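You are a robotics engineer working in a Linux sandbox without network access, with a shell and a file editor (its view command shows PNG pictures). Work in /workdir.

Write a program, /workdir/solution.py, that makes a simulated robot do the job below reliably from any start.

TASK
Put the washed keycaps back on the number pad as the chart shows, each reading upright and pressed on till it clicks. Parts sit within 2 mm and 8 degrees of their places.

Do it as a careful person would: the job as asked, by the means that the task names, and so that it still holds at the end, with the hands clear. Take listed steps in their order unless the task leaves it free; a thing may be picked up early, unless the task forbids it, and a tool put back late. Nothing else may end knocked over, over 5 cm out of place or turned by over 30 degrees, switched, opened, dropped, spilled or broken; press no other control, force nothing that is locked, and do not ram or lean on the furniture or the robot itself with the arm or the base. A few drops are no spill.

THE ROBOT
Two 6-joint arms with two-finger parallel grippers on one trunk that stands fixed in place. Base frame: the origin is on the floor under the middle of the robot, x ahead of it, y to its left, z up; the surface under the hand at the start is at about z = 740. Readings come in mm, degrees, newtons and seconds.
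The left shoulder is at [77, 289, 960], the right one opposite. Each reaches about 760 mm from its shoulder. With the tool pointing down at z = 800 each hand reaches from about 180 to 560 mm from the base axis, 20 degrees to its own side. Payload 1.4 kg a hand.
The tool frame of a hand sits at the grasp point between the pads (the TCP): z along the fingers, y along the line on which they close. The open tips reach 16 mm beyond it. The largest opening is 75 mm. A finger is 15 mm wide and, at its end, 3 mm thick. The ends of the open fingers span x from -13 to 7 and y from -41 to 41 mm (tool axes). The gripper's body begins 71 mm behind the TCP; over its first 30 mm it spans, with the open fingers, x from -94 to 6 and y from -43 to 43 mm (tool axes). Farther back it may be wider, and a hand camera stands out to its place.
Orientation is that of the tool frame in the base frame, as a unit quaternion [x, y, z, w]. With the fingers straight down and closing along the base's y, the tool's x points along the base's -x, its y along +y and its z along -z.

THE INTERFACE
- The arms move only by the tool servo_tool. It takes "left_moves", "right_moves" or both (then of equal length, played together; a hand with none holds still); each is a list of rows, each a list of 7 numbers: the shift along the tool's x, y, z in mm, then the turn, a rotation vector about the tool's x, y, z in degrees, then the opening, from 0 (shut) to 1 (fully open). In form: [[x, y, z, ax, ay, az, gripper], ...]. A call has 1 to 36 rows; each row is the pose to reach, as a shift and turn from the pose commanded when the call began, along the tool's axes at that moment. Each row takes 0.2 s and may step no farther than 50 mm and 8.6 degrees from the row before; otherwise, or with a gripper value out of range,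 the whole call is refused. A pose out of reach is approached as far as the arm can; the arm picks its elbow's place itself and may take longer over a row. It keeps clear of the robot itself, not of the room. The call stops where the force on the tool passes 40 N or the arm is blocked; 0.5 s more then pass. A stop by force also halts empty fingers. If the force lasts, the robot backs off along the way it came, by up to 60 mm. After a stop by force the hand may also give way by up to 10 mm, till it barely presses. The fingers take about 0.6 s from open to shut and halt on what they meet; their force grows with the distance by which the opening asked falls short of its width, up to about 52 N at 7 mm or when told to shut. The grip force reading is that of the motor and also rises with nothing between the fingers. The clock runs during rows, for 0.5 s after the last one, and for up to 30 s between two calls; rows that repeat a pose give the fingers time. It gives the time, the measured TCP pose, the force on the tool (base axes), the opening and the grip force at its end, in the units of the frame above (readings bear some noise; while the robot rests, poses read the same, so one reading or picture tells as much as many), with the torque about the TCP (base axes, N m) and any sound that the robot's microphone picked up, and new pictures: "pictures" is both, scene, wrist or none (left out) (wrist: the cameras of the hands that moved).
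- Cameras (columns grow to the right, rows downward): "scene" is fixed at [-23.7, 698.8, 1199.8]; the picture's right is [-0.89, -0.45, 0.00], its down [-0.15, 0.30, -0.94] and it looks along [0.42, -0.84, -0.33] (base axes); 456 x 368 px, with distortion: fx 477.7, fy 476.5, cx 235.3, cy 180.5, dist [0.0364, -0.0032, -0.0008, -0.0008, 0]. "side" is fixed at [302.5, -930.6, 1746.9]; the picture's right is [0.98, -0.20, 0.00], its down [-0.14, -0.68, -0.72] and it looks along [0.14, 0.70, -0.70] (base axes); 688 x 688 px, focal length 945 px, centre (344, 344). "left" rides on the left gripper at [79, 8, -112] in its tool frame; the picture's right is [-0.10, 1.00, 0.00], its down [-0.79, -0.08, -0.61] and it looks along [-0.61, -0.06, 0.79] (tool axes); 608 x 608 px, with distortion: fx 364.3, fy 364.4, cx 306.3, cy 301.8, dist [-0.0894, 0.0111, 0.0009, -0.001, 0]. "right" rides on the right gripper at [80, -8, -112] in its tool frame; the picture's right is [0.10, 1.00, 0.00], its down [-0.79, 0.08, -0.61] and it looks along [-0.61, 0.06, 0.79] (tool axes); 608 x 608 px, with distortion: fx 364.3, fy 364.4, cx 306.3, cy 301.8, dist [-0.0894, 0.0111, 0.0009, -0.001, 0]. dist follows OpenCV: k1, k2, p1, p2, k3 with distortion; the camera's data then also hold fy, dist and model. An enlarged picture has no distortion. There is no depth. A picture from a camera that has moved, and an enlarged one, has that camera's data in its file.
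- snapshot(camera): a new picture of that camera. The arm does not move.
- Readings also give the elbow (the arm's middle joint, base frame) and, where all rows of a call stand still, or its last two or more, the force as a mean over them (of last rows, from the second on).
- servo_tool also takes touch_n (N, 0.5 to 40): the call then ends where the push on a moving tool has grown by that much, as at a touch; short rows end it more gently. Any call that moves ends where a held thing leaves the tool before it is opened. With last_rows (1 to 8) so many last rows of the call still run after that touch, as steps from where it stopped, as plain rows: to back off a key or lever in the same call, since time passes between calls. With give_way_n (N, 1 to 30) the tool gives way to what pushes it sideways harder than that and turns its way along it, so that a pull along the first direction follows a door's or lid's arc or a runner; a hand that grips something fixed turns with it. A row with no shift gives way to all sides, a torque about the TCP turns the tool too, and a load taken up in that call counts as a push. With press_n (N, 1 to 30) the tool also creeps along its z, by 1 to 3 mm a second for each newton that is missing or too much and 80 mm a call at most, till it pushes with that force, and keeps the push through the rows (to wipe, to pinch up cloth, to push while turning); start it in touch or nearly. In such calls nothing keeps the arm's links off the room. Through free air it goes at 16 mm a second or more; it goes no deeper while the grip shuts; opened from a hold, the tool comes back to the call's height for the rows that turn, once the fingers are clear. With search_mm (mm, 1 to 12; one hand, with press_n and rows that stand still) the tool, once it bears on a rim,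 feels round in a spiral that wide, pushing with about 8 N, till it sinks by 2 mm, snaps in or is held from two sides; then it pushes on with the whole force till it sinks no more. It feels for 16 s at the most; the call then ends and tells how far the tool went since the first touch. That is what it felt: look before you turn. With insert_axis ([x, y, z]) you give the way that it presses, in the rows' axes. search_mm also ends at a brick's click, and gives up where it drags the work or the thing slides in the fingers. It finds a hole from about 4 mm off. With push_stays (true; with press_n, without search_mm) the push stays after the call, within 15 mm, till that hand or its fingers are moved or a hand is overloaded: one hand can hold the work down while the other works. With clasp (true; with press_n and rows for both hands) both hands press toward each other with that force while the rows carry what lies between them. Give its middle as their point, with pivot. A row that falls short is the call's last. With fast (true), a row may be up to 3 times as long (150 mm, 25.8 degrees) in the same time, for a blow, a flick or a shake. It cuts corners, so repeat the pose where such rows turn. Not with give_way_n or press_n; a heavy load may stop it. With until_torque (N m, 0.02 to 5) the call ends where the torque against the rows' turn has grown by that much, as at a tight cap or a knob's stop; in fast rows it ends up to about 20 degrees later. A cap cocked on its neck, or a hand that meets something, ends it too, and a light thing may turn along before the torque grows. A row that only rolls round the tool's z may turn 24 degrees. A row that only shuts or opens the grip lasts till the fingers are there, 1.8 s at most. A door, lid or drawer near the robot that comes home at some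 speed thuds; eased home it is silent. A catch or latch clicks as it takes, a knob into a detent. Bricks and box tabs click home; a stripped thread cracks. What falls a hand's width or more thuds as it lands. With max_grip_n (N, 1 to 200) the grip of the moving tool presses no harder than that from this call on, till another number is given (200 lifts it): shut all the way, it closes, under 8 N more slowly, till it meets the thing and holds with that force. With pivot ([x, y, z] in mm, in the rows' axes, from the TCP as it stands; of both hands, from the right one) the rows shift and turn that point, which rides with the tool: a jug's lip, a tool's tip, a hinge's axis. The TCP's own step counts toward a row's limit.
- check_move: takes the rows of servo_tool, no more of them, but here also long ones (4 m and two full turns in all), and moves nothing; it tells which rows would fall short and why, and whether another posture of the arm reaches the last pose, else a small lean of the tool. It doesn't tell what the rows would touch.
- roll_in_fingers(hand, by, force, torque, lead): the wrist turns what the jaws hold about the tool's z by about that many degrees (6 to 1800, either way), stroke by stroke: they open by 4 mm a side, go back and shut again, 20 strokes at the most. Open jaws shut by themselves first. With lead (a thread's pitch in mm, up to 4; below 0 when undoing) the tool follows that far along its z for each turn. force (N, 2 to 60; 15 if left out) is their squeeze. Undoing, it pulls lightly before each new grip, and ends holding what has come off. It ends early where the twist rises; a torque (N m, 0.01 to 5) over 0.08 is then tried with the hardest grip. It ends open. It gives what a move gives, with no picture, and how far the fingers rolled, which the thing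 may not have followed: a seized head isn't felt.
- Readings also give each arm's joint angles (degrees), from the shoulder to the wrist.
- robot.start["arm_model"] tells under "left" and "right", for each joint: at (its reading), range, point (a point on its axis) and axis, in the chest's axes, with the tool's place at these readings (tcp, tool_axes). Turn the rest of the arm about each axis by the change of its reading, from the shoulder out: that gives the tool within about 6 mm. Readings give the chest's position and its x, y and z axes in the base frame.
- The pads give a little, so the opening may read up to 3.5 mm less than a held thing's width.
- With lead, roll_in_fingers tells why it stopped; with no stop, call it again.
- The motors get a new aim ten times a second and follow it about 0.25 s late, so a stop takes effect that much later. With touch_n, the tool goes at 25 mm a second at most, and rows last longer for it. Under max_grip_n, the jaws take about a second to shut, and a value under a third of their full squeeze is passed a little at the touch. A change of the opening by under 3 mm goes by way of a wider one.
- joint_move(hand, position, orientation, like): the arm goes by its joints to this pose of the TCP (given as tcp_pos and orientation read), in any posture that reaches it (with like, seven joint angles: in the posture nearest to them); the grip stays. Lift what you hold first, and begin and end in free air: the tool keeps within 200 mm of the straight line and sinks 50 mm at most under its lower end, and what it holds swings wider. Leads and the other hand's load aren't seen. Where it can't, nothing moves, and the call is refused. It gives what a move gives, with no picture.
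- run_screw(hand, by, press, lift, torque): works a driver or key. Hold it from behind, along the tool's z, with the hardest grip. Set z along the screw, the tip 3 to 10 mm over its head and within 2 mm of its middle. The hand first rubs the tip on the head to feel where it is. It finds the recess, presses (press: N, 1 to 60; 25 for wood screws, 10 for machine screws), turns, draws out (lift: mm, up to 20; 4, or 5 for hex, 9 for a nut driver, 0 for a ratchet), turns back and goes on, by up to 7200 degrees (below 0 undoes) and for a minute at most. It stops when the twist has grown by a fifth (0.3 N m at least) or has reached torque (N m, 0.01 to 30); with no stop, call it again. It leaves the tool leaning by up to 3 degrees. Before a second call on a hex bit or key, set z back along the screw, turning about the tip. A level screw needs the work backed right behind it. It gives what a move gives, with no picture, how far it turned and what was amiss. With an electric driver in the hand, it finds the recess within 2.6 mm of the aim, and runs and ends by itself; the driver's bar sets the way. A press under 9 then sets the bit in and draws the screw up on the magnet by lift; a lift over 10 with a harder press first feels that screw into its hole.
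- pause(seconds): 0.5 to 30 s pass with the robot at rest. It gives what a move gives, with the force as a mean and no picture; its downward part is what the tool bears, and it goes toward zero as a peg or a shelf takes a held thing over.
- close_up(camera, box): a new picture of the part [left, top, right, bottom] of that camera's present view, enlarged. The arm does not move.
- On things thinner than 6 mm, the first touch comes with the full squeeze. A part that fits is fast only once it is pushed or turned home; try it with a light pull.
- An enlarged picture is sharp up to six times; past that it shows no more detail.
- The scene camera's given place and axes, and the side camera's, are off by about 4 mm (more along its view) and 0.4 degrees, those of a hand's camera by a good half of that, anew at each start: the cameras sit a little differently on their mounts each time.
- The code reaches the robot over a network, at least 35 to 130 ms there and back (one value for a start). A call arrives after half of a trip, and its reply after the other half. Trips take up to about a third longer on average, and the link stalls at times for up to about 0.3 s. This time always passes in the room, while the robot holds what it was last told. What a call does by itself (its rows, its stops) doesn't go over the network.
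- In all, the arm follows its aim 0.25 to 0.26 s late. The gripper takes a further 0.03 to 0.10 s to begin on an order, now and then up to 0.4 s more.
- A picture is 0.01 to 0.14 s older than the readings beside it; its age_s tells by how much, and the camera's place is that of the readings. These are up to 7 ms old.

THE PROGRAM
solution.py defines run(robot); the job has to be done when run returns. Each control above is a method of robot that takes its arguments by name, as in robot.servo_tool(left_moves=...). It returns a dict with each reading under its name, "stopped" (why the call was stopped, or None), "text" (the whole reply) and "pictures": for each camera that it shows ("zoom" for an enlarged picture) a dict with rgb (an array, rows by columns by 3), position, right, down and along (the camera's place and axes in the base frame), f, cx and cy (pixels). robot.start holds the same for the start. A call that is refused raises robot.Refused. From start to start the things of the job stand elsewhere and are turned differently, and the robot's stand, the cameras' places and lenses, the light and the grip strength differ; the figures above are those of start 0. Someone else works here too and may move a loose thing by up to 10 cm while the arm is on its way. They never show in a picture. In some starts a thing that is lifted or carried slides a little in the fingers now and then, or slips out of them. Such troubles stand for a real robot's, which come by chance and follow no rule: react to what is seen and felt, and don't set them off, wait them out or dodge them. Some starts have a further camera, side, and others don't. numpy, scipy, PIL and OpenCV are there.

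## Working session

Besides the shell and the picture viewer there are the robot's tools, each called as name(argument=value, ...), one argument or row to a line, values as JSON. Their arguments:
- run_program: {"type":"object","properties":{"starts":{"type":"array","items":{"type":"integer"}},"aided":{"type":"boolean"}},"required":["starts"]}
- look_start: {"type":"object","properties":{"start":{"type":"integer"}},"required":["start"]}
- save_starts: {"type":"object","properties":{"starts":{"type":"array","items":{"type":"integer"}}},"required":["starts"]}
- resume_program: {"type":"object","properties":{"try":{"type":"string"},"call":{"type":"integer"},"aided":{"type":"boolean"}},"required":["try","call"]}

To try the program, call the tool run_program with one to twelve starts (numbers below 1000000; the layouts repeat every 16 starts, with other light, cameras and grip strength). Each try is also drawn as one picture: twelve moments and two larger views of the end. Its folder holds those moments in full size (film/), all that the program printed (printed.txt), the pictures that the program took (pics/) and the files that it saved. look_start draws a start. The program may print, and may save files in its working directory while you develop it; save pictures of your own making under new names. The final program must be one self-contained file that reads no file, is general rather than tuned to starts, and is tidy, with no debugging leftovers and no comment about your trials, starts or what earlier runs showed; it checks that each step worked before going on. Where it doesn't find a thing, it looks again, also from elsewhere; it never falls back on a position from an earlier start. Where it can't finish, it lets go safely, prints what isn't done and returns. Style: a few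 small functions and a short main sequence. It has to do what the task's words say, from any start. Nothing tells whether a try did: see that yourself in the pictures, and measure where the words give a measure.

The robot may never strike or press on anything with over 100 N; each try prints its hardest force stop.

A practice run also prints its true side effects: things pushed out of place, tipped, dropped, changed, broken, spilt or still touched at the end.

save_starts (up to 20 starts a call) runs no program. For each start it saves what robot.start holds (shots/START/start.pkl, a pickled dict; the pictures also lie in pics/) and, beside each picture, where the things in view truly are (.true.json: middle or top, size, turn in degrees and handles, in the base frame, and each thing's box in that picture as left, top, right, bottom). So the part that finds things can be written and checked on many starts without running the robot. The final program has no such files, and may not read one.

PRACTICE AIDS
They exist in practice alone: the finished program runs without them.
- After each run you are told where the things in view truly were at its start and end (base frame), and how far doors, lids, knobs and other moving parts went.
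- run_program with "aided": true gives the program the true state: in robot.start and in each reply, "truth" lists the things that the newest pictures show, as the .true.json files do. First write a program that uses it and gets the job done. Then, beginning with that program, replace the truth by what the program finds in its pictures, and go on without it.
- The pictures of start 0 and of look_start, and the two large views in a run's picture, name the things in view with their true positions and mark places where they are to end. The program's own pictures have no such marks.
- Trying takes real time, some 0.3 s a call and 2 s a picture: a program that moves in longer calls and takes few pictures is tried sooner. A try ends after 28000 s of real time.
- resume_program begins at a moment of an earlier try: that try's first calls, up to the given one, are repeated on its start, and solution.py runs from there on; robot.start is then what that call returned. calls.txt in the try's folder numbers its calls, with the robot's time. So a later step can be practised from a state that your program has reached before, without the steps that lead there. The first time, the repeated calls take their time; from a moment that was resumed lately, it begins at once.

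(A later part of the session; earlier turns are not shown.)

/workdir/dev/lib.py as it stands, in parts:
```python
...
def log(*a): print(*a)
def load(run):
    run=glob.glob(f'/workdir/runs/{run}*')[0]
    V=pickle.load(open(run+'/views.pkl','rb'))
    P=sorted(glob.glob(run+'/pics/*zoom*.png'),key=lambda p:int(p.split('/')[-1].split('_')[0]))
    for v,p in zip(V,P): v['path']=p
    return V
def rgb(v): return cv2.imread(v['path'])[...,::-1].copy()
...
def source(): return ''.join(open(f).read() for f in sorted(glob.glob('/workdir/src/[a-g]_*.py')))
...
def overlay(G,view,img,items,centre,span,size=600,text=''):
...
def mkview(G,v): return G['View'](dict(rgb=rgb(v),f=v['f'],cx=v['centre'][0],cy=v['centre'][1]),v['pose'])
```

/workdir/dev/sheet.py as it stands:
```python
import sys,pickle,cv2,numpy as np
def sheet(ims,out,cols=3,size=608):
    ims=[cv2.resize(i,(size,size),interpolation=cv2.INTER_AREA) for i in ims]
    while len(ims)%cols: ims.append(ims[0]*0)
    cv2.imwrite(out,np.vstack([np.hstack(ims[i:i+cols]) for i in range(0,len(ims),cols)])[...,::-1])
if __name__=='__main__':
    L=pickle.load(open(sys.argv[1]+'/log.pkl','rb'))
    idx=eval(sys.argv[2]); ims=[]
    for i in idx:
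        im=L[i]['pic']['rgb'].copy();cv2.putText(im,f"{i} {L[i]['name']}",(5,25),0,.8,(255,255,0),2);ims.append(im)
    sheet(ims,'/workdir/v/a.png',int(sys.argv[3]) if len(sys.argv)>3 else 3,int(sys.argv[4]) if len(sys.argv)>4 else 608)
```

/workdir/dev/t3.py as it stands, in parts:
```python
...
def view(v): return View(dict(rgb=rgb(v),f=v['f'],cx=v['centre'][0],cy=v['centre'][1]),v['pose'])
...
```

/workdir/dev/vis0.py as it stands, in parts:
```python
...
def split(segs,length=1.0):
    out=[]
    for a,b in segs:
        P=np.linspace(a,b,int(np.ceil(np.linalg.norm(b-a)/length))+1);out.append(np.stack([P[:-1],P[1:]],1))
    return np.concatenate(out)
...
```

View /workdir/runs/015_start57/film.png

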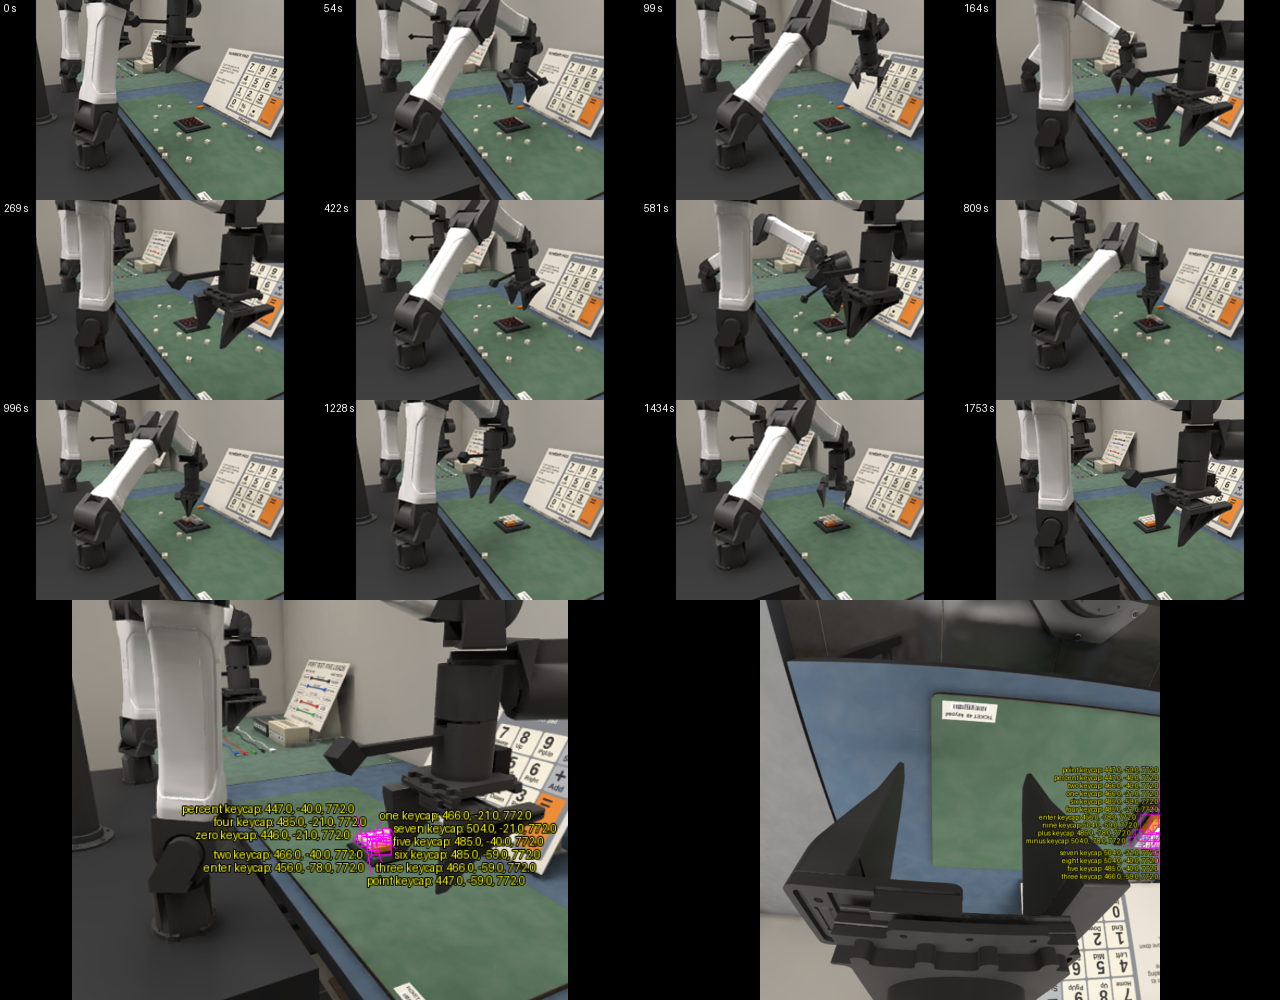

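```bash
cd /workdir && grep -nE "SEARCH|find|HANDLE" runs/015_start57/log.txt | awk '{print}' | cut -c1-150 | grep -vE "find \[ ?(4[2-9][0-9]|5[0-4][0-9])\.[0-9]* +-?[0-9.]+ +7[5-7][0-9]" | head -150; cat dev/lib.py
```

```text
23:[17/39] SEARCH [473.75 -43.33 751.  ] 338
24:[18/40] find [592.07 173.83 753.  ] ('-', array([591.93, 173.92, 754.12]), 1) 1.35
25:[19/41] find [605.01 101.57 753.  ] ('=', array([604.28, 101.08, 754.7 ]), 0) 1.71
28:[22/44] find [ 585.75 -102.61  753.  ] ('4', array([ 585.79, -102.3 ,  754.36]), 0) 1.44
29:[23/45] find [365.1   87.12 753.  ] ('6', array([365.64,  87.  , 754.51]), 0) 1.45
30:[24/46] find [ 603.29 -223.18  753.  ] ('+', array([ 602.96, -223.14,  753.35]), 0) 1.44
31:[25/48] SEARCH [ 414.53 -104.1   751.  ] 293
32:[26/49] find [ 569.65 -299.79  753.  ] ('5', array([ 570.35, -299.25,  753.81]), 0) 1.46
34:[28/51] find [ 382.16 -101.15  753.  ] ('3', array([ 382.48, -100.37,  754.13]), 0) 1.43
35:[29/52] find [ 396.42 -144.82  753.  ] ('0', array([ 397.04, -144.16,  753.28]), 0) 1.4
36:[30/53] find [314.73 -37.99 753.  ] ('1', array([314.91, -37.29, 754.19]), 0) 1.44
37:[31/56] SEARCH [472.19  76.66 751.  ] 264
38:[32/59] SEARCH [ 324.54 -105.27  751.  ] 232
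39:[33/60] find [ 330.6  -251.84  753.  ] ('9', array([ 331.1 , -251.85,  753.57]), 0) 1.39
40:[34/62] SEARCH [654.12 -70.99 751.  ] 215
41:[35/65] SEARCH [381.03 165.49 751.  ] 177
42:[36/68] SEARCH [ 265.32 -166.04  751.  ] 164
43:[37/71] SEARCH [470.64 196.65 751.  ] 143
44:[38/74] SEARCH [ 626.07 -221.37  751.  ] 116
45:[39/77] SEARCH [291.43 134.32 751.  ] 103
46:[40/80] SEARCH [ 477.25 -313.31  751.  ] 71
47:[41/82] SEARCH [ 387.64 -344.47  751.  ] 50
48:[42/84] SEARCH [ 266.88 -286.03  751.  ] 39
49:[43/85] find [ 268.18 -167.36  753.  ] ('7', array([ 273.9 , -164.89,  752.89]), 1) 1.38
50:[44/86] find [ 265.48 -330.65  753.  ] (None, array([ 259.96, -327.64,  751.93]), 99) 0.41
51:[45/89] SEARCH [589.85 258.2  751.  ] 19
52:[46/91] SEARCH [259.88 253.92 751.  ] 9
58:[52/102] find [348.86  96.37 753.  ] ('6', array([359.18,  91.02, 748.51]), 1) 1.03
59:[53/104] find [348.86  96.37 753.  ] (None, array([355.9 ,  92.14, 762.62]), 76) 0.47
60:[54/106] find [348.86  96.37 753.  ] (None, array([354.87,  88.77, 763.29]), 160) 0.52
61:[55/108] find [348.86  96.37 753.  ] (None, array([359.45,  93.89, 763.71]), 159) 0.54
62:[56/110] find [348.86  96.37 753.  ] (None, array([352.34,  94.55, 759.04]), 169) 0.53
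63:[57/112] find [253.65 241.4  753.  ] (None, array([248.66, 238.77, 750.29]), 99) 0.41
64:[58/114] SEARCH [348.7  345.08 751.  ] 6
65:[59/115] find [352.7  102.68 753.  ] ('6', array([359.45,  89.73, 748.02]), 1) 1.01
66:[60/117] find [352.7  102.68 753.  ] (None, array([355.21,  96.25, 761.34]), 112) 0.61
67:[61/119] find [352.7  102.68 753.  ] (None, array([354.37,  90.79, 763.23]), 139) 0.43
68:[62/121] find [352.7  102.68 753.  ] (None, array([359.84,  95.29, 763.06]), 161) 0.55
69:[63/123] find [352.7  102.68 753.  ] (None, array([352.08,  95.25, 759.31]), 170) 0.52
70:[64/126] SEARCH [ 598.79 -431.74  751.  ] 0
71:[65/128] SEARCH [473.75 -43.33 751.  ] 342
72:[66/130] SEARCH [ 414.53 -104.1   751.  ] 296
73:[67/133] SEARCH [532.19  77.44 751.  ] 257
74:[68/136] SEARCH [ 324.54 -105.27  751.  ] 224
75:[69/139] SEARCH [471.42 136.66 751.  ] 204
76:[70/142] SEARCH [654.12 -70.99 751.  ] 190
77:[71/145] SEARCH [381.03 165.49 751.  ] 158
78:[72/148] SEARCH [ 265.32 -166.04  751.  ] 145
79:[73/150] SEARCH [ 626.07 -221.37  751.  ] 116
80:[74/153] SEARCH [261.43 133.93 751.  ] 99
81:[75/156] SEARCH [ 477.25 -313.31  751.  ] 68
82:[76/158] SEARCH [ 387.64 -344.47  751.  ] 50
83:[77/160] SEARCH [ 266.88 -286.03  751.  ] 37
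84:[78/161] find [ 265.01 -323.37  753.  ] (None, array([ 259.44, -305.83,  750.9 ]), 99) 0.4
85:[79/164] SEARCH [679.84 259.37 751.  ] 25
86:[80/167] SEARCH [ 568.41 -402.13  751.  ] 21
87:[81/170] SEARCH [259.49 283.92 751.  ] 12
88:[82/171] find [254.14 217.75 753.  ] (None, array([260.64, 226.93, 751.46]), 82) 0.39
89:[83/172] find [253.41 308.91 753.  ] (None, array([248.78, 321.86, 751.72]), 98) 0.43
90:[84/174] SEARCH [528.69 347.42 751.  ] 4
91:[85/175] find [584.55 116.07 753.  ] (None, array([587.01, 110.31, 761.84]), 50) 0.61
92:[86/177] SEARCH [348.7  345.08 751.  ] 0
93:[87/178] find [353.98 102.93 753.  ] (None, array([352.37, 100.73, 761.11]), 91) 0.43
110:[104/213] find [405.6  -32.21 754.  ] (None, array([414.42, -14.59, 755.63]), 116) 0.55
111:[105/215] find [405.91 -56.21 754.  ] (None, array([414.45, -44.11, 757.3 ]), 67) 0.52
118:[112/229] find [406.22 -80.21 754.  ] (None, array([413.7 , -77.99, 757.23]), 67) 0.57
119:[113/231] find [405.29  -8.21 754.  ] (None, array([413.89,  -5.08, 754.74]), 68) 0.58
126:[120/245] find [ 406.53 -104.21  754.  ] (None, array([413.51, -87.35, 756.64]), 114) 0.47
127:[121/247] find [404.98  15.78 754.  ] (None, array([414.09,  -2.48, 756.52]), 67) 0.45
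146:[140/285] find [405.6  -32.21 754.  ] (None, array([424.75, -31.97, 763.88]), 61) 0.49
147:[141/287] find [405.91 -56.21 754.  ] (None, array([418.2 , -52.04, 764.17]), 132) 0.4
154:[148/301] find [406.22 -80.21 754.  ] (None, array([422.49, -86.15, 771.21]), 88) 0.49
155:[149/303] find [405.29  -8.21 754.  ] (None, array([421.71,  -9.58, 763.91]), 76) 0.48
162:[156/317] find [ 406.53 -104.21  754.  ] (None, array([419.2 , -93.91, 761.31]), 105) 0.34
163:[157/319] find [404.98  15.78 754.  ] (None, array([421.64,  13.82, 757.43]), 65) 0.4
166:[159/323] HANDLE 7 [ 273.9  -164.89  752.89] 1 direct ('right', array([28., 20.,  0.]), array([ 29.,  12., 132.,  22.,  15., -46.]))
201:[174/360] HANDLE 8 [432.91 197.82 754.83] 0 direct ('left', array([28., 30.,  0.]), array([-22.,  34.,  98.,  38.,  28., -70.]))
238:[190/400] HANDLE 9 [ 331.1  -251.85  753.57] 0 direct ('right', array([28., 10.,  0.]), array([  8.,  20., 119.,  34.,  -8.,  51.]))
263:[200/428] HANDLE - [591.93 173.92 754.12] 1 direct ('left', array([28., 30.,  0.]), array([-10.,  58.,  54.,  44., -19.,  36.]))
286:[211/456] SEARCH [381.03 165.49 751.  ] 344
287:[212/457] find [395.05 112.62 753.  ] ('.', array([397.57, 111.35, 750.35]), 1) 1.42
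288:[213/459] find [395.05 112.62 753.  ] ('.', array([395.93, 108.18, 751.57]), 0) 1.42
289:[214/461] find [367.52 171.71 753.  ] ('-', array([369.22, 170.94, 750.72]), 1) 1.41
290:[215/463] find [367.52 171.71 753.  ] ('-', array([367.3 , 170.59, 750.91]), 1) 1.39
291:[215/463] HANDLE - [367.3  170.59 750.91] 1 direct ('right', array([28., 25.,  0.]), array([ 55.,  66.,  37.,  55.,  14., -32.]))
320:[227/495] HANDLE 4 [ 585.79 -102.3   754.36] 0 shift ('right', array([28., 25.,  0.]), array([ 22.,  64.,  41.,  52., -10.,  23.]))
331:[232/510] SEARCH [ 324.54 -105.27  751.  ] 358
332:[233/511] find [ 325.74 -114.09  753.  ] ('4', array([ 326.04, -113.43,  754.57]), 0) 1.44
333:[233/511] HANDLE 4 [ 326.04 -113.43  754.57] 0 direct ('right', array([28., 15.,  0.]), array([ 36.,  27., 107.,  43., -15.,  80.]))
358:[243/538] HANDLE 5 [ 570.35 -299.25  753.81] 0 direct ('right', array([28., 15.,  0.]), array([  0.,  65.,  37.,  75., -15.,  79.]))
381:[252/563] HANDLE 6 [365.64  87.   754.51] 0 direct ('right', array([28., 15.,  0.]), array([ 51.,  59.,  50.,  66.,  14., -67.]))
408:[263/592] HANDLE + [ 602.96 -223.14  753.35] 0 direct ('right', array([28., 25.,  0.]), array([ 11.,  67.,  36.,  63., -20.,  52.]))
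436:[274/622] HANDLE 1 [314.91 -37.29 754.19] 0 direct ('right', array([28., 15.,  0.]), array([ 46.,  32., 101.,  33.,   3., -10.]))
463:[285/651] HANDLE 2 [ 445.46 -188.66  753.62] 0 direct ('right', array([28., 15.,  0.]), array([ 16.,  42.,  83.,  58.,  15., -97.]))
486:[294/676] HANDLE 3 [ 382.48 -100.37  754.13] 0 direct ('right', array([28., 10.,  0.]), array([31., 37., 90., 43., -3., 17.]))
521:[309/713] HANDLE 0 [ 397.04 -144.16  753.28] 0 direct ('right', array([28., 10.,  0.]), array([ 26.,  36.,  93.,  44.,   8., -49.]))
546:[319/740] HANDLE . [395.93 108.18 751.57] 0 direct ('left', array([28., 15.,  0.]), array([ -30.,   40.,   86.,   59.,   14., -110.]))
571:[329/768] HANDLE = [604.28 101.08 754.7 ] 0 shift ('left', array([28., 35.,  0.]), array([-23.,  59.,  54.,  34.,  13., -19.]))
582:[334/783] SEARCH [322.21  74.72 751.  ] 357
583:[335/784] find [325.07  73.3  753.  ] ('=', array([326.56,  72.79, 751.52]), 1) 1.66
584:[335/784] HANDLE = [326.56  72.79 751.52] 1 direct ('right', array([47., 15.,  0.]), array([ 54.,  52.,  64.,  62.,  15., -80.]))
609:[346/814] SEARCH [473.75 -43.33 751.  ] 343
610:[347/816] SEARCH [ 414.53 -104.1   751.  ] 296
611:[348/819] SEARCH [472.19  76.66 751.  ] 259
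612:[349/822] SEARCH [ 324.54 -105.27  751.  ] 227
613:[350/824] SEARCH [654.12 -70.99 751.  ] 206
614:[351/827] SEARCH [381.03 165.49 751.  ] 171
615:[352/830] SEARCH [ 265.32 -166.04  751.  ] 153
616:[353/832] SEARCH [ 626.07 -221.37  751.  ] 124
617:[354/835] SEARCH [621.01 168.6  751.  ] 107
618:[355/837] SEARCH [261.43 133.93 751.  ] 97
619:[356/838] find [257.5 215.  753. ] (None, array([253.3 , 233.8 , 743.22]), 95) 0.42
620:[357/841] SEARCH [ 477.25 -313.31  751.  ] 67
621:[358/843] SEARCH [ 418.03 -374.08  751.  ] 52
622:[359/845] SEARCH [ 267.26 -316.03  751.  ] 42
623:[360/846] find [ 263.86 -286.96  753.  ] (None, array([ 269.08, -290.59,  753.49]), 80) 0.39
624:[361/849] SEARCH [289.88 254.31 751.  ] 24
625:[362/850] find [253.96 314.8  753.  ] (None, array([249.11, 320.18, 748.25]), 93) 0.4
626:[363/852] SEARCH [589.46 288.2  751.  ] 11
627:[364/855] SEARCH [ 328.04 -375.25  751.  ] 8
628:[365/856] find [ 265.93 -301.43  753.  ] (None, array([ 270.95, -304.45,  752.62]), 86) 0.39
629:[366/859] SEARCH [379.09 315.47 751.  ] 3
630:[367/861] SEARCH [498.3  377.02 751.  ] 2
631:[368/864] SEARCH [ 659.18 -460.96  751.  ] 0
632:[369/866] SEARCH [473.75 -43.33 751.  ] 343
633:[370/868] SEARCH [ 414.53 -104.1   751.  ] 298
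634:[371/871] SEARCH [502.19  77.05 751.  ] 260
635:[372/874] SEARCH [ 324.54 -105.27  751.  ] 231
636:[373/877] SEARCH [441.42 136.27 751.  ] 204
637:[374/879] SEARCH [652.96  19.   751.  ] 192
638:[375/882] SEARCH [ 295.71 -195.65  751.  ] 165
639:[376/885] SEARCH [321.43 134.71 751.  ] 136
640:[377/886] find [259.66 142.53 753.  ] (None, array([254.7 , 136.22, 751.43]), 92) 0.41
641:[378/889] SEARCH [ 626.07 -221.37  751.  ] 106
642:[379/891] SEARCH [ 507.24 -312.92  751.  ] 79
643:[380/894] SEARCH [260.66 193.93 751.  ] 62
644:[381/895] find [256.19 143.89 753.  ] (None, array([251.69, 159.03, 750.67]), 98) 0.42
645:[382/896] find [255.59 221.11 753.  ] (None, array([251.76, 234.91, 744.1 ]), 98) 0.41
646:[383/897] find [254.71 311.92 753.  ] (None, array([250.61, 318.96, 745.89]), 98) 0.42
647:[384/900] SEARCH [ 267.26 -316.03  751.  ] 48
648:[385/901] find [ 264.19 -322.02  753.  ] (None, array([ 269.51, -319.05,  753.93]), 80) 0.41
649:[386/904] SEARCH [680.23 229.37 751.  ] 36
650:[387/906] SEARCH [469.08 316.64 751.  ] 18
651:[388/909] SEARCH [ 418.42 -404.08  751.  ] 6
652:[389/911] SEARCH [ 328.43 -405.24  751.  ] 5
653:[390/914] SEARCH [258.71 343.92 751.  ] 2
654:[391/917] SEARCH [ 659.18 -460.96  751.  ] 0
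655:[392/919] find [453.59 -31.59 784.15] (None, array([435.51, -37.61, 783.78]), 59) 0.37
656:[393/921] find [453.9  -55.59 784.15] (None, array([453.77, -72.86, 784.45]), 74) 0.46
657:[394/923] find [477.9  -55.28 784.15] (None, array([492.39, -57.65, 790.25]), 110) 0.43
import sys,pickle,glob,cv2,numpy as np
sys.path.insert(0,'/workdir/dev')
from sheet import sheet
np.set_printoptions(precision=2, suppress=True, linewidth=200, legacy='1.25')
def log(*a): print(*a)
def load(run):
    run=glob.glob(f'/workdir/runs/{run}*')[0]
    V=pickle.load(open(run+'/views.pkl','rb'))
    P=sorted(glob.glob(run+'/pics/*zoom*.png'),key=lambda p:int(p.split('/')[-1].split('_')[0]))
    for v,p in zip(V,P): v['path']=p
    return V
def rgb(v): return cv2.imread(v['path'])[...,::-1].copy()
def show(V,idx,cols=4,size=400):
    ims=[]
    for i in idx:
        im=rgb(V[i]);cv2.putText(im,str(i),(5,35),0,1.2,(255,255,0),2);ims.append(im)
    sheet(ims,'/workdir/v/a.png',cols,size)
def source(): return ''.join(open(f).read() for f in sorted(glob.glob('/workdir/src/[a-g]_*.py')))
NAMES=dict(zip('seven eight nine minus four five six plus one two three enter zero percent point'.split(),'789-456+123=0%.'))
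def truth(start):
    import json
    T={}
    for f in glob.glob(f'/workdir/shots/{start}/pics/*.true.json'):
        for t in json.load(open(f))['things']: T[t['name']]=t
    return T
def overlay(G,view,img,items,centre,span,size=600,text=''):
    s=view.scale(centre); c=view.project(np.array(centre)); k=size/(span*s)
    M=np.array([[k,0,size/2-k*c[0]],[0,k,size/2-k*c[1]]])
    im=cv2.warpAffine(img,M,(size,size),flags=cv2.INTER_CUBIC); im=np.uint8(255*(im/255.)**0.6)
    for edges,col in items:
        for p in view.project(edges.mean(1)) if len(edges) else []:
            cv2.circle(im,tuple(np.int32((p*k+M[:,2])*16).tolist()),16,col,-1,cv2.LINE_AA,4)
    cv2.putText(im,text,(4,18),0,0.55,(255,255,0),1,cv2.LINE_AA)
    return im
def mkview(G,v): return G['View'](dict(rgb=rgb(v),f=v['f'],cx=v['centre'][0],cy=v['centre'][1]),v['pose'])
```

```bash
cd /workdir && sed -n '/\[41\/75\] HANDLE/,/\[94\/196\] HANDLE/p' runs/015_start63/log.txt | cut -c1-190; sed -n '/\[274\/676\] HANDLE/,/\[289\/713\] HANDLE/p' runs/015_start63/log.txt | cut -c1-190
```

```text
[41/75] HANDLE None [635.41 -17.04 752.65] 42 shift ('left', array([28., 45.,  0.]), array([-26.,  71.,  38.,  25.,  -8.,  -9.]))
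[42/77]   cap None 0.68 [-1.74  0.06 -1.72] [-0.36 -0.27  4.62]
[42/77]   err [ 3.    0.8  24.16]
[43/79]   cap None 0.52 [-0.1  -0.36 -0.07] [ 0.06  0.49 -0.45]
[43/79] PICK: cap changed
[44/82] SEARCH [631.03 -25.62 751.  ] 366
[45/83] find [581.79 203.9  753.  ] (None, array([570.62, 193.94, 754.57]), 0) 0.74
[46/86] find [581.79 203.9  753.  ] (None, array([564.65, 198.27, 758.93]), 49) 0.77
[47/88] find [581.79 203.9  753.  ] (None, array([566.04, 196.17, 750.59]), 1) 0.62
[48/90] find [581.79 203.9  753.  ] (None, array([569.68, 214.97, 750.76]), 1) 0.61
[49/92] find [581.79 203.9  753.  ] (None, array([558.84, 213.77, 755.46]), 176) 0.52
[50/95] find [633.92 -17.32 753.  ] ('1', array([635.23, -15.19, 751.65]), 41) 1.29
[50/95] HANDLE 1 [635.23 -15.19 751.65] 41 shift ('left', array([28., 45.,  0.]), array([-27.,  70.,  40.,  25.,  -3., -10.]))
[51/98]   cap None 0.62 [-1.38 -1.3  -0.72] [-0.32  0.19  0.31]
[51/98]   err [ 2.61  2.18 23.17]
[52/100]   cap None 0.48 [-0.03 -0.16  0.55] [0.42 0.05 0.22]
[52/100] PICK: cap changed
[53/103] SEARCH [631.03 -25.62 751.  ] 365
[54/104] find [581.69 203.3  753.  ] (None, array([570.37, 192.95, 754.25]), 1) 0.72
[55/107] find [581.69 203.3  753.  ] (None, array([566.52, 215.11, 759.8 ]), 51) 0.72
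[56/109] find [581.69 203.3  753.  ] (None, array([566.87, 195.66, 751.01]), 1) 0.63
[57/111] find [581.69 203.3  753.  ] (None, array([569.25, 214.39, 750.24]), 1) 0.61
[58/113] find [581.69 203.3  753.  ] (None, array([566.23, 194.93, 751.71]), 1) 0.5
[59/116] find [633.23 -18.24 753.  ] (None, array([635.38, -15.94, 751.86]), 42) 1.0
[60/118] find [633.23 -18.24 753.  ] (None, array([634.28, -14.42, 752.72]), 42) 0.94
[60/118] HANDLE None [634.28 -14.42 752.72] 42 shift ('left', array([28., 45.,  0.]), array([-26.,  70.,  40.,  25.,  -8.,  -9.]))
[61/121]   cap None 0.69 [-0.14 -1.41 -1.99] [-0.25 -0.21  4.54]
[61/121]   err [-1.17  1.81 27.2 ]
[62/123]   cap None 0.48 [-0.27 -1.2   0.25] [ 0.29 -0.1  -0.69]
[62/123] PICK: cap changed
[63/126] SEARCH [631.03 -25.62 751.  ] 362
[64/127] find [582.05 201.48 753.  ] (None, array([571.56, 191.91, 753.95]), 0) 0.71
[65/130] find [582.05 201.48 753.  ] (None, array([565.9 , 213.53, 759.95]), 127) 0.68
[66/132] find [582.05 201.48 753.  ] (None, array([566.59, 195.71, 751.08]), 1) 0.63
[67/134] find [582.05 201.48 753.  ] (None, array([569.53, 214.75, 750.52]), 1) 0.61
[68/136] find [582.05 201.48 753.  ] (None, array([558.95, 213.37, 755.64]), 176) 0.52
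[69/139] find [634.01 -18.31 753.  ] (None, array([636.04, -16.06, 751.8 ]), 41) 0.95
[70/141] find [634.01 -18.31 753.  ] (None, array([635.54, -16.7 , 752.68]), 41) 0.94
[70/141] HANDLE None [635.54 -16.7  752.68] 41 shift ('left', array([28., 45.,  0.]), array([-26.,  71.,  38.,  25.,  -8.,  -9.]))
[71/144]   cap None 0.67 [-1.77 -0.1  -1.92] [-0.3  -0.08  4.83]
[71/144]   err [ 1.3   0.15 24.4 ]
[72/146]   cap None 0.47 [0.1  0.09 0.37] [ 0.16  0.7  -0.53]
[72/146] PICK: cap changed
[73/149] SEARCH [631.03 -25.62 751.  ] 364
[74/150] find [582.01 201.27 753.  ] (None, array([571.49, 192.7 , 754.44]), 0) 0.75
[75/153] find [582.01 201.27 753.  ] (None, array([565.45, 212.63, 760.55]), 131) 0.76
[76/155] find [582.01 201.27 753.  ] (None, array([566.39, 195.82, 750.96]), 1) 0.63
[77/157] find [582.01 201.27 753.  ] (None, array([569.33, 214.82, 750.96]), 1) 0.64
[78/159] find [582.01 201.27 753.  ] (None, array([566.27, 194.63, 751.88]), 1) 0.49
[79/162] find [634.12 -18.25 753.  ] (None, array([636.14, -16.35, 751.85]), 41) 1.01
[80/164] find [634.12 -18.25 753.  ] (None, array([634.04, -14.2 , 752.76]), 42) 0.93
[80/164] HANDLE None [634.04 -14.2  752.76] 42 shift ('left', array([28., 50.,  0.]), array([-26.,  66.,  50.,  12.,  -6., -10.]))
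[81/167]   cap None 0.55 [-0.42 -1.93 -1.77] [-0.21  0.16  3.96]
[81/167]   err [ 0.01  1.48 25.05]
[82/169]   cap None 0.52 [-0.41 -0.86  0.2 ] [ 0.16 -0.42 -0.08]
[82/169] PICK: cap changed
[83/172] SEARCH [631.03 -25.62 751.  ] 367
[84/173] find [632.36 -18.1  753.  ] ('1', array([634.59, -15.57, 751.53]), 42) 1.25
[84/173] HANDLE 1 [634.59 -15.57 751.53] 42 shift ('left', array([28., 45.,  0.]), array([-27.,  70.,  40.,  24.,  -3., -10.]))
[85/176]   cap None 0.57 [-0.36 -0.22 -0.55] [-0.16  0.18  0.16]
[85/176]   err [-2.83  0.14 20.95]
[86/178]   cap None 0.48 [0.7  1.14 0.13] [0.78 0.11 0.43]
[86/178] PICK: cap changed
[87/181] SEARCH [631.03 -25.62 751.  ] 362
[88/182] find [582.14 203.5  753.  ] (None, array([570.95, 193.28, 754.  ]), 0) 0.71
[89/185] find [582.14 203.5  753.  ] (None, array([564.51, 198.79, 759.86]), 50) 0.74
[90/187] find [582.14 203.5  753.  ] (None, array([566.62, 195.65, 751.54]), 1) 0.65
[91/189] find [582.14 203.5  753.  ] (None, array([569.39, 214.14, 750.69]), 1) 0.61
[92/191] find [582.14 203.5  753.  ] (None, array([558.76, 213.48, 755.79]), 176) 0.52
[93/194] find [633.65 -17.49 753.  ] (None, array([636.49, -16.22, 751.61]), 41) 0.95
[94/196] find [633.65 -17.49 753.  ] (None, array([635.67, -17.05, 752.35]), 41) 0.96
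[94/196] HANDLE 7 [613.73 119.59 753.88] 0 shift ('left', array([29., 35.,  2.]), array([-20.,  60.,  54.,  33.,  11., -17.]))
[274/676] HANDLE None [635.67 -17.05 752.35] 41 shift ('left', array([29., 50., 12.]), array([-29.,  67.,  48.,  15.,  -1.,   1.]))
[275/678]   cap None 0.34 [ 2.85 -2.31 -4.36] [-1.91  1.09  0.19]
[275/678] PICK: cap changed
[276/681] SEARCH [631.03 -25.62 751.  ] 367
[277/682] find [633.06 -17.52 753.  ] ('1', array([635.6 , -15.55, 751.67]), 33) 1.39
[277/682] HANDLE 1 [635.6  -15.55 751.67] 33 shift ('left', array([28., 50.,  0.]), array([-28.,  67.,  51.,  12.,   0., -14.]))
[278/685]   cap None 0.58 [-2.4  -0.52 -0.87] [0.13 0.2  0.66]
[278/685]   err [ 0.24  0.24 22.81]
[279/687]   cap None 0.48 [0.1  0.75 0.01] [-0.07  0.08 -0.03]
[279/687] PICK: cap changed
[280/690] SEARCH [631.03 -25.62 751.  ] 366
[281/691] find [632.89 -18.82 753.  ] ('1', array([635.35, -16.17, 751.48]), 33) 1.39
[281/691] HANDLE 1 [635.35 -16.17 751.48] 33 shift ('left', array([28., 45.,  0.]), array([-27.,  70.,  41.,  24.,  -2., -14.]))
[282/694]   cap None 0.84 [ 0.79 -0.37 -1.35] [-5.1   0.35  4.23]
[282/694]   err [-1.32  1.08 25.5 ]
[283/696]   cap None 0.55 [-1.14  0.87  1.14] [-1.99  0.77 -1.37]
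[283/696]   err [ 0.06 -0.35  3.79]
[284/698]   cap None 0.56 [-0.72 -0.7  -0.27] [ 0.06  0.01 -0.05]
[284/698]   err [ 1.07 -0.28  2.93]
[285/700]   cap None 0.53 [-0.34  0.22  0.2 ] [-0.82 -0.25 -0.54]
[285/700]   err [ 1.6  -0.54  1.83]
[286/702]   cap None 0.52 [ 0.83 -0.26  0.74] [-0.45  0.13  0.49]
[286/702]   err [-0.16  0.25 -1.79]
[286/705]   width 15.7
[287/706]   cap None 0.47 [ 1.5  -0.68 -1.52] [ 4.19 -0.29 -1.57]
[287/706]   held [10.12 -0.05  2.38]
[287/706] SET DOWN [330.    70.   761.13] pitch 50.0 cap tilt 18.238949007293837
[288/712] SEARCH [332.22  68.27 751.  ] 359
[289/713] find [335.8   77.14 753.  ] ('1', array([336.97,  76.8 , 752.38]), 1) 1.39
[289/713] HANDLE 1 [336.97  76.8  752.38] 1 direct ('right', array([28., 15.,  0.]), array([ 53.,  55.,  57.,  70.,  15., -99.]))
```

```bash
cd /workdir && cat > dev/w1.py <<'EOF'
from lib import *
G={'log':log}; exec(source(),G)
V=load('015_start57')
ims=[]
for i in (25,32,36,42):
    v=V[i]; view=mkview(G,v); im=rgb(v)
    red, green, blue = cv2.split(view.rgb + 4)
    redness = cv2.GaussianBlur(np.log(red / green), (0, 0), 1) - 0.06 * (blue > 1.17 * green)
    ground = redness < min(-0.17, np.percentile(redness, 5) + 0.12)
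    mask = np.uint8(redness > np.median(redness[ground]) + 0.14)
    print(i,np.percentile(redness,5),np.median(redness[ground]), G['cap_spots'](view,[]))
    ims+= [im, np.dstack([mask*255]*3)]
sheet(ims,'/workdir/v/a.png',4,480)
EOF
cd dev && python w1.py; grep -nE "SEARCH|find.*'%'|HANDLE %" ../runs/015_start57/log.txt | tail -15 | cut -c1-150
```

```text
25 -0.26817508786916733 -0.2434741109609604 [array([605.33,  97.36, 753.  ]), array([471.43, 165.67, 753.  ]), array([434.12, 195.48, 753.  ]), array([ 585.68, -106.12,  753.  ]), array([ 603.51, -226.88,  753.  ]), array([366.38,  84.24, 753.  ]), array([ 569.65, -299.79,  753.  ]), array([ 444.61, -189.23,  753.  ]), array([ 382.16, -101.15,  753.  ]), array([ 396.42, -144.82,  753.  ]), array([314.73, -37.99, 753.  ])]
32 -0.26706396156549456 -0.24258336424827576 [array([602.99,  98.39, 753.  ]), array([ 601.36, -225.18,  753.  ]), array([ 567.85, -297.96,  753.  ]), array([364.12,  85.11, 753.  ]), array([ 442.86, -187.96,  753.  ]), array([ 380.39, -100.16,  753.  ]), array([ 394.81, -143.95,  753.  ]), array([312.87, -37.31, 753.  ]), array([ 330.6 , -251.84,  753.  ])]
36 -0.26200119650363923 -0.23851387202739716 [array([465.56, 163.27, 753.  ]), array([ 598.93, -226.5 ,  753.  ]), array([ 565.59, -299.12,  753.  ]), array([ 378.5, -102. ,  753. ]), array([310.99, -38.83, 753.  ]), array([ 328.75, -253.74,  753.  ])]
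42 -0.26853827595710755 -0.24399949610233307 [array([ 576.34, -107.85,  753.  ]), array([460.65, 158.12, 753.  ]), array([423.66, 187.55, 753.  ]), array([ 564.07, -299.65,  753.  ]), array([358.35,  79.45, 753.  ]), array([ 439.19, -190.61,  753.  ]), array([308.47, -40.75, 753.  ]), array([ 327.47, -254.7 ,  753.  ]), array([ 268.18, -167.36,  753.  ]), array([ 265.48, -330.65,  753.  ])]
743:[480/1102] SEARCH [259.88 253.92 751.  ] 14
746:[483/1106] SEARCH [379.09 315.47 751.  ] 6
747:[484/1109] SEARCH [ 688.01 -370.58  751.  ] 3
748:[485/1112] SEARCH [438.31 376.25 751.  ] 1
749:[486/1115] SEARCH [ 419.2  -464.07  751.  ] 0
750:[487/1117] SEARCH [473.75 -43.33 751.  ] 338
751:[488/1119] SEARCH [ 414.53 -104.1   751.  ] 292
752:[489/1122] SEARCH [471.8  106.66 751.  ] 252
753:[490/1125] SEARCH [ 324.54 -105.27  751.  ] 225
754:[491/1127] SEARCH [653.73 -41.   751.  ] 209
755:[492/1129] SEARCH [ 596.07 -221.76  751.  ] 177
756:[493/1132] SEARCH [381.03 165.49 751.  ] 148
757:[494/1135] SEARCH [ 295.71 -195.65  751.  ] 125
758:[495/1136] find [ 269.45 -205.42  753.  ] ('%', array([ 271.22, -204.66,  754.37]), 1) 1.36
759:[495/1136] HANDLE % [ 271.22 -204.66  754.37] 1 direct ('right', array([28., 10.,  0.]), array([ 26.,  13., 130.,  29.,   6., -39.]))
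```

View /workdir/v/a.png

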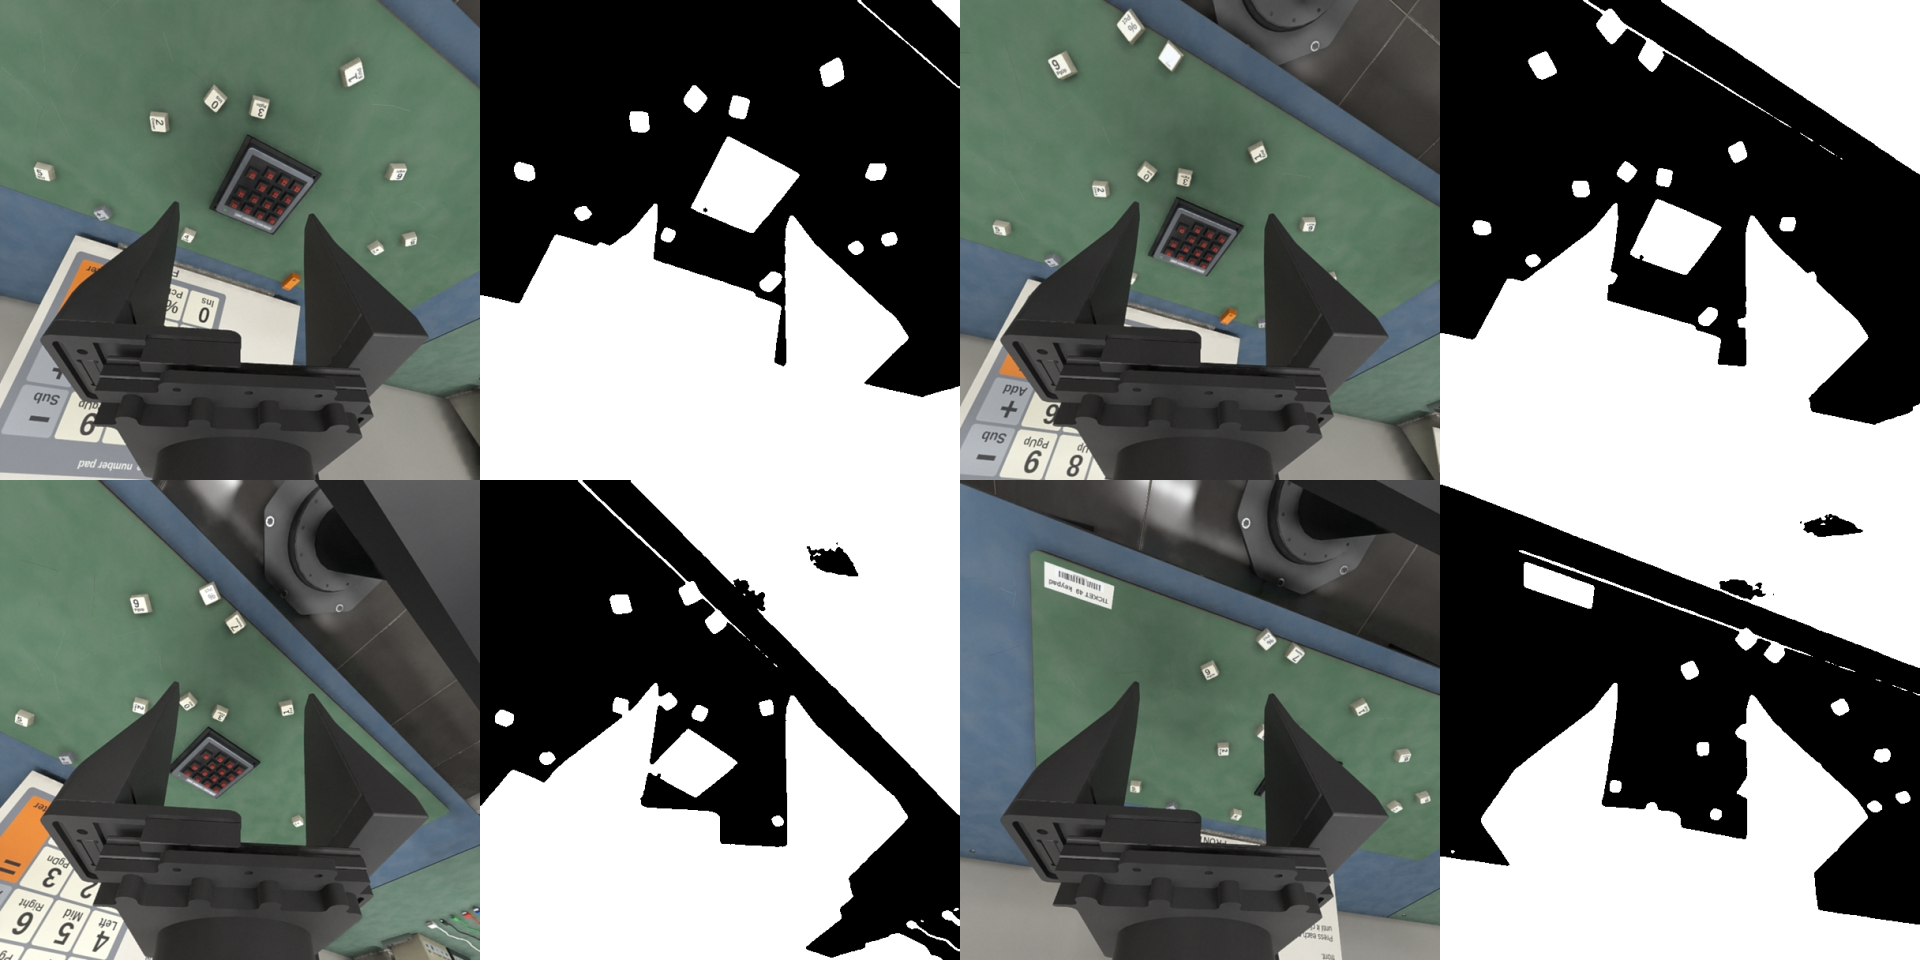

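```bash
cd /workdir && cat > dev/w2.py <<'EOF'
from lib import *
G={'log':log}; exec(source(),G)
V=load(sys.argv[1])
ims=[]
for i in map(int,sys.argv[2:]):
    v=V[i]; view=mkview(G,v); im=rgb(v)
    cap=G['Cap'](*v['cap'][0]); lee=v['cap'][1]
    covers=v['fingers']
    edges = G['uncovered'](view, cap.pose, G['cap_edges'](view, cap.pose, cap.long), covers)
    guess = G['slide'](view, cap.pose, edges, lee)
    found, score = max((G['fit_cap'](view, guess, cap.long, covers, slack) for slack in (0.3, 0.7, 1.3)), key=lambda fit: fit[1])
    e2=G['uncovered'](view, found.pose, G['cap_edges'](view, found.pose, cap.long), covers)
    ims.append(overlay(G,view,im,[(G['apply'](cap.pose,edges),(255,0,0)),(G['apply'](found.pose,e2),(0,255,0))],cap.middle,45,500,f'{i} {score:.2f}'))
sheet(ims,'/workdir/v/a.png',3,500)
EOF
cd dev && python w2.py 015_start63 42 43 52 275 279 284
```

```text
(no output)
```

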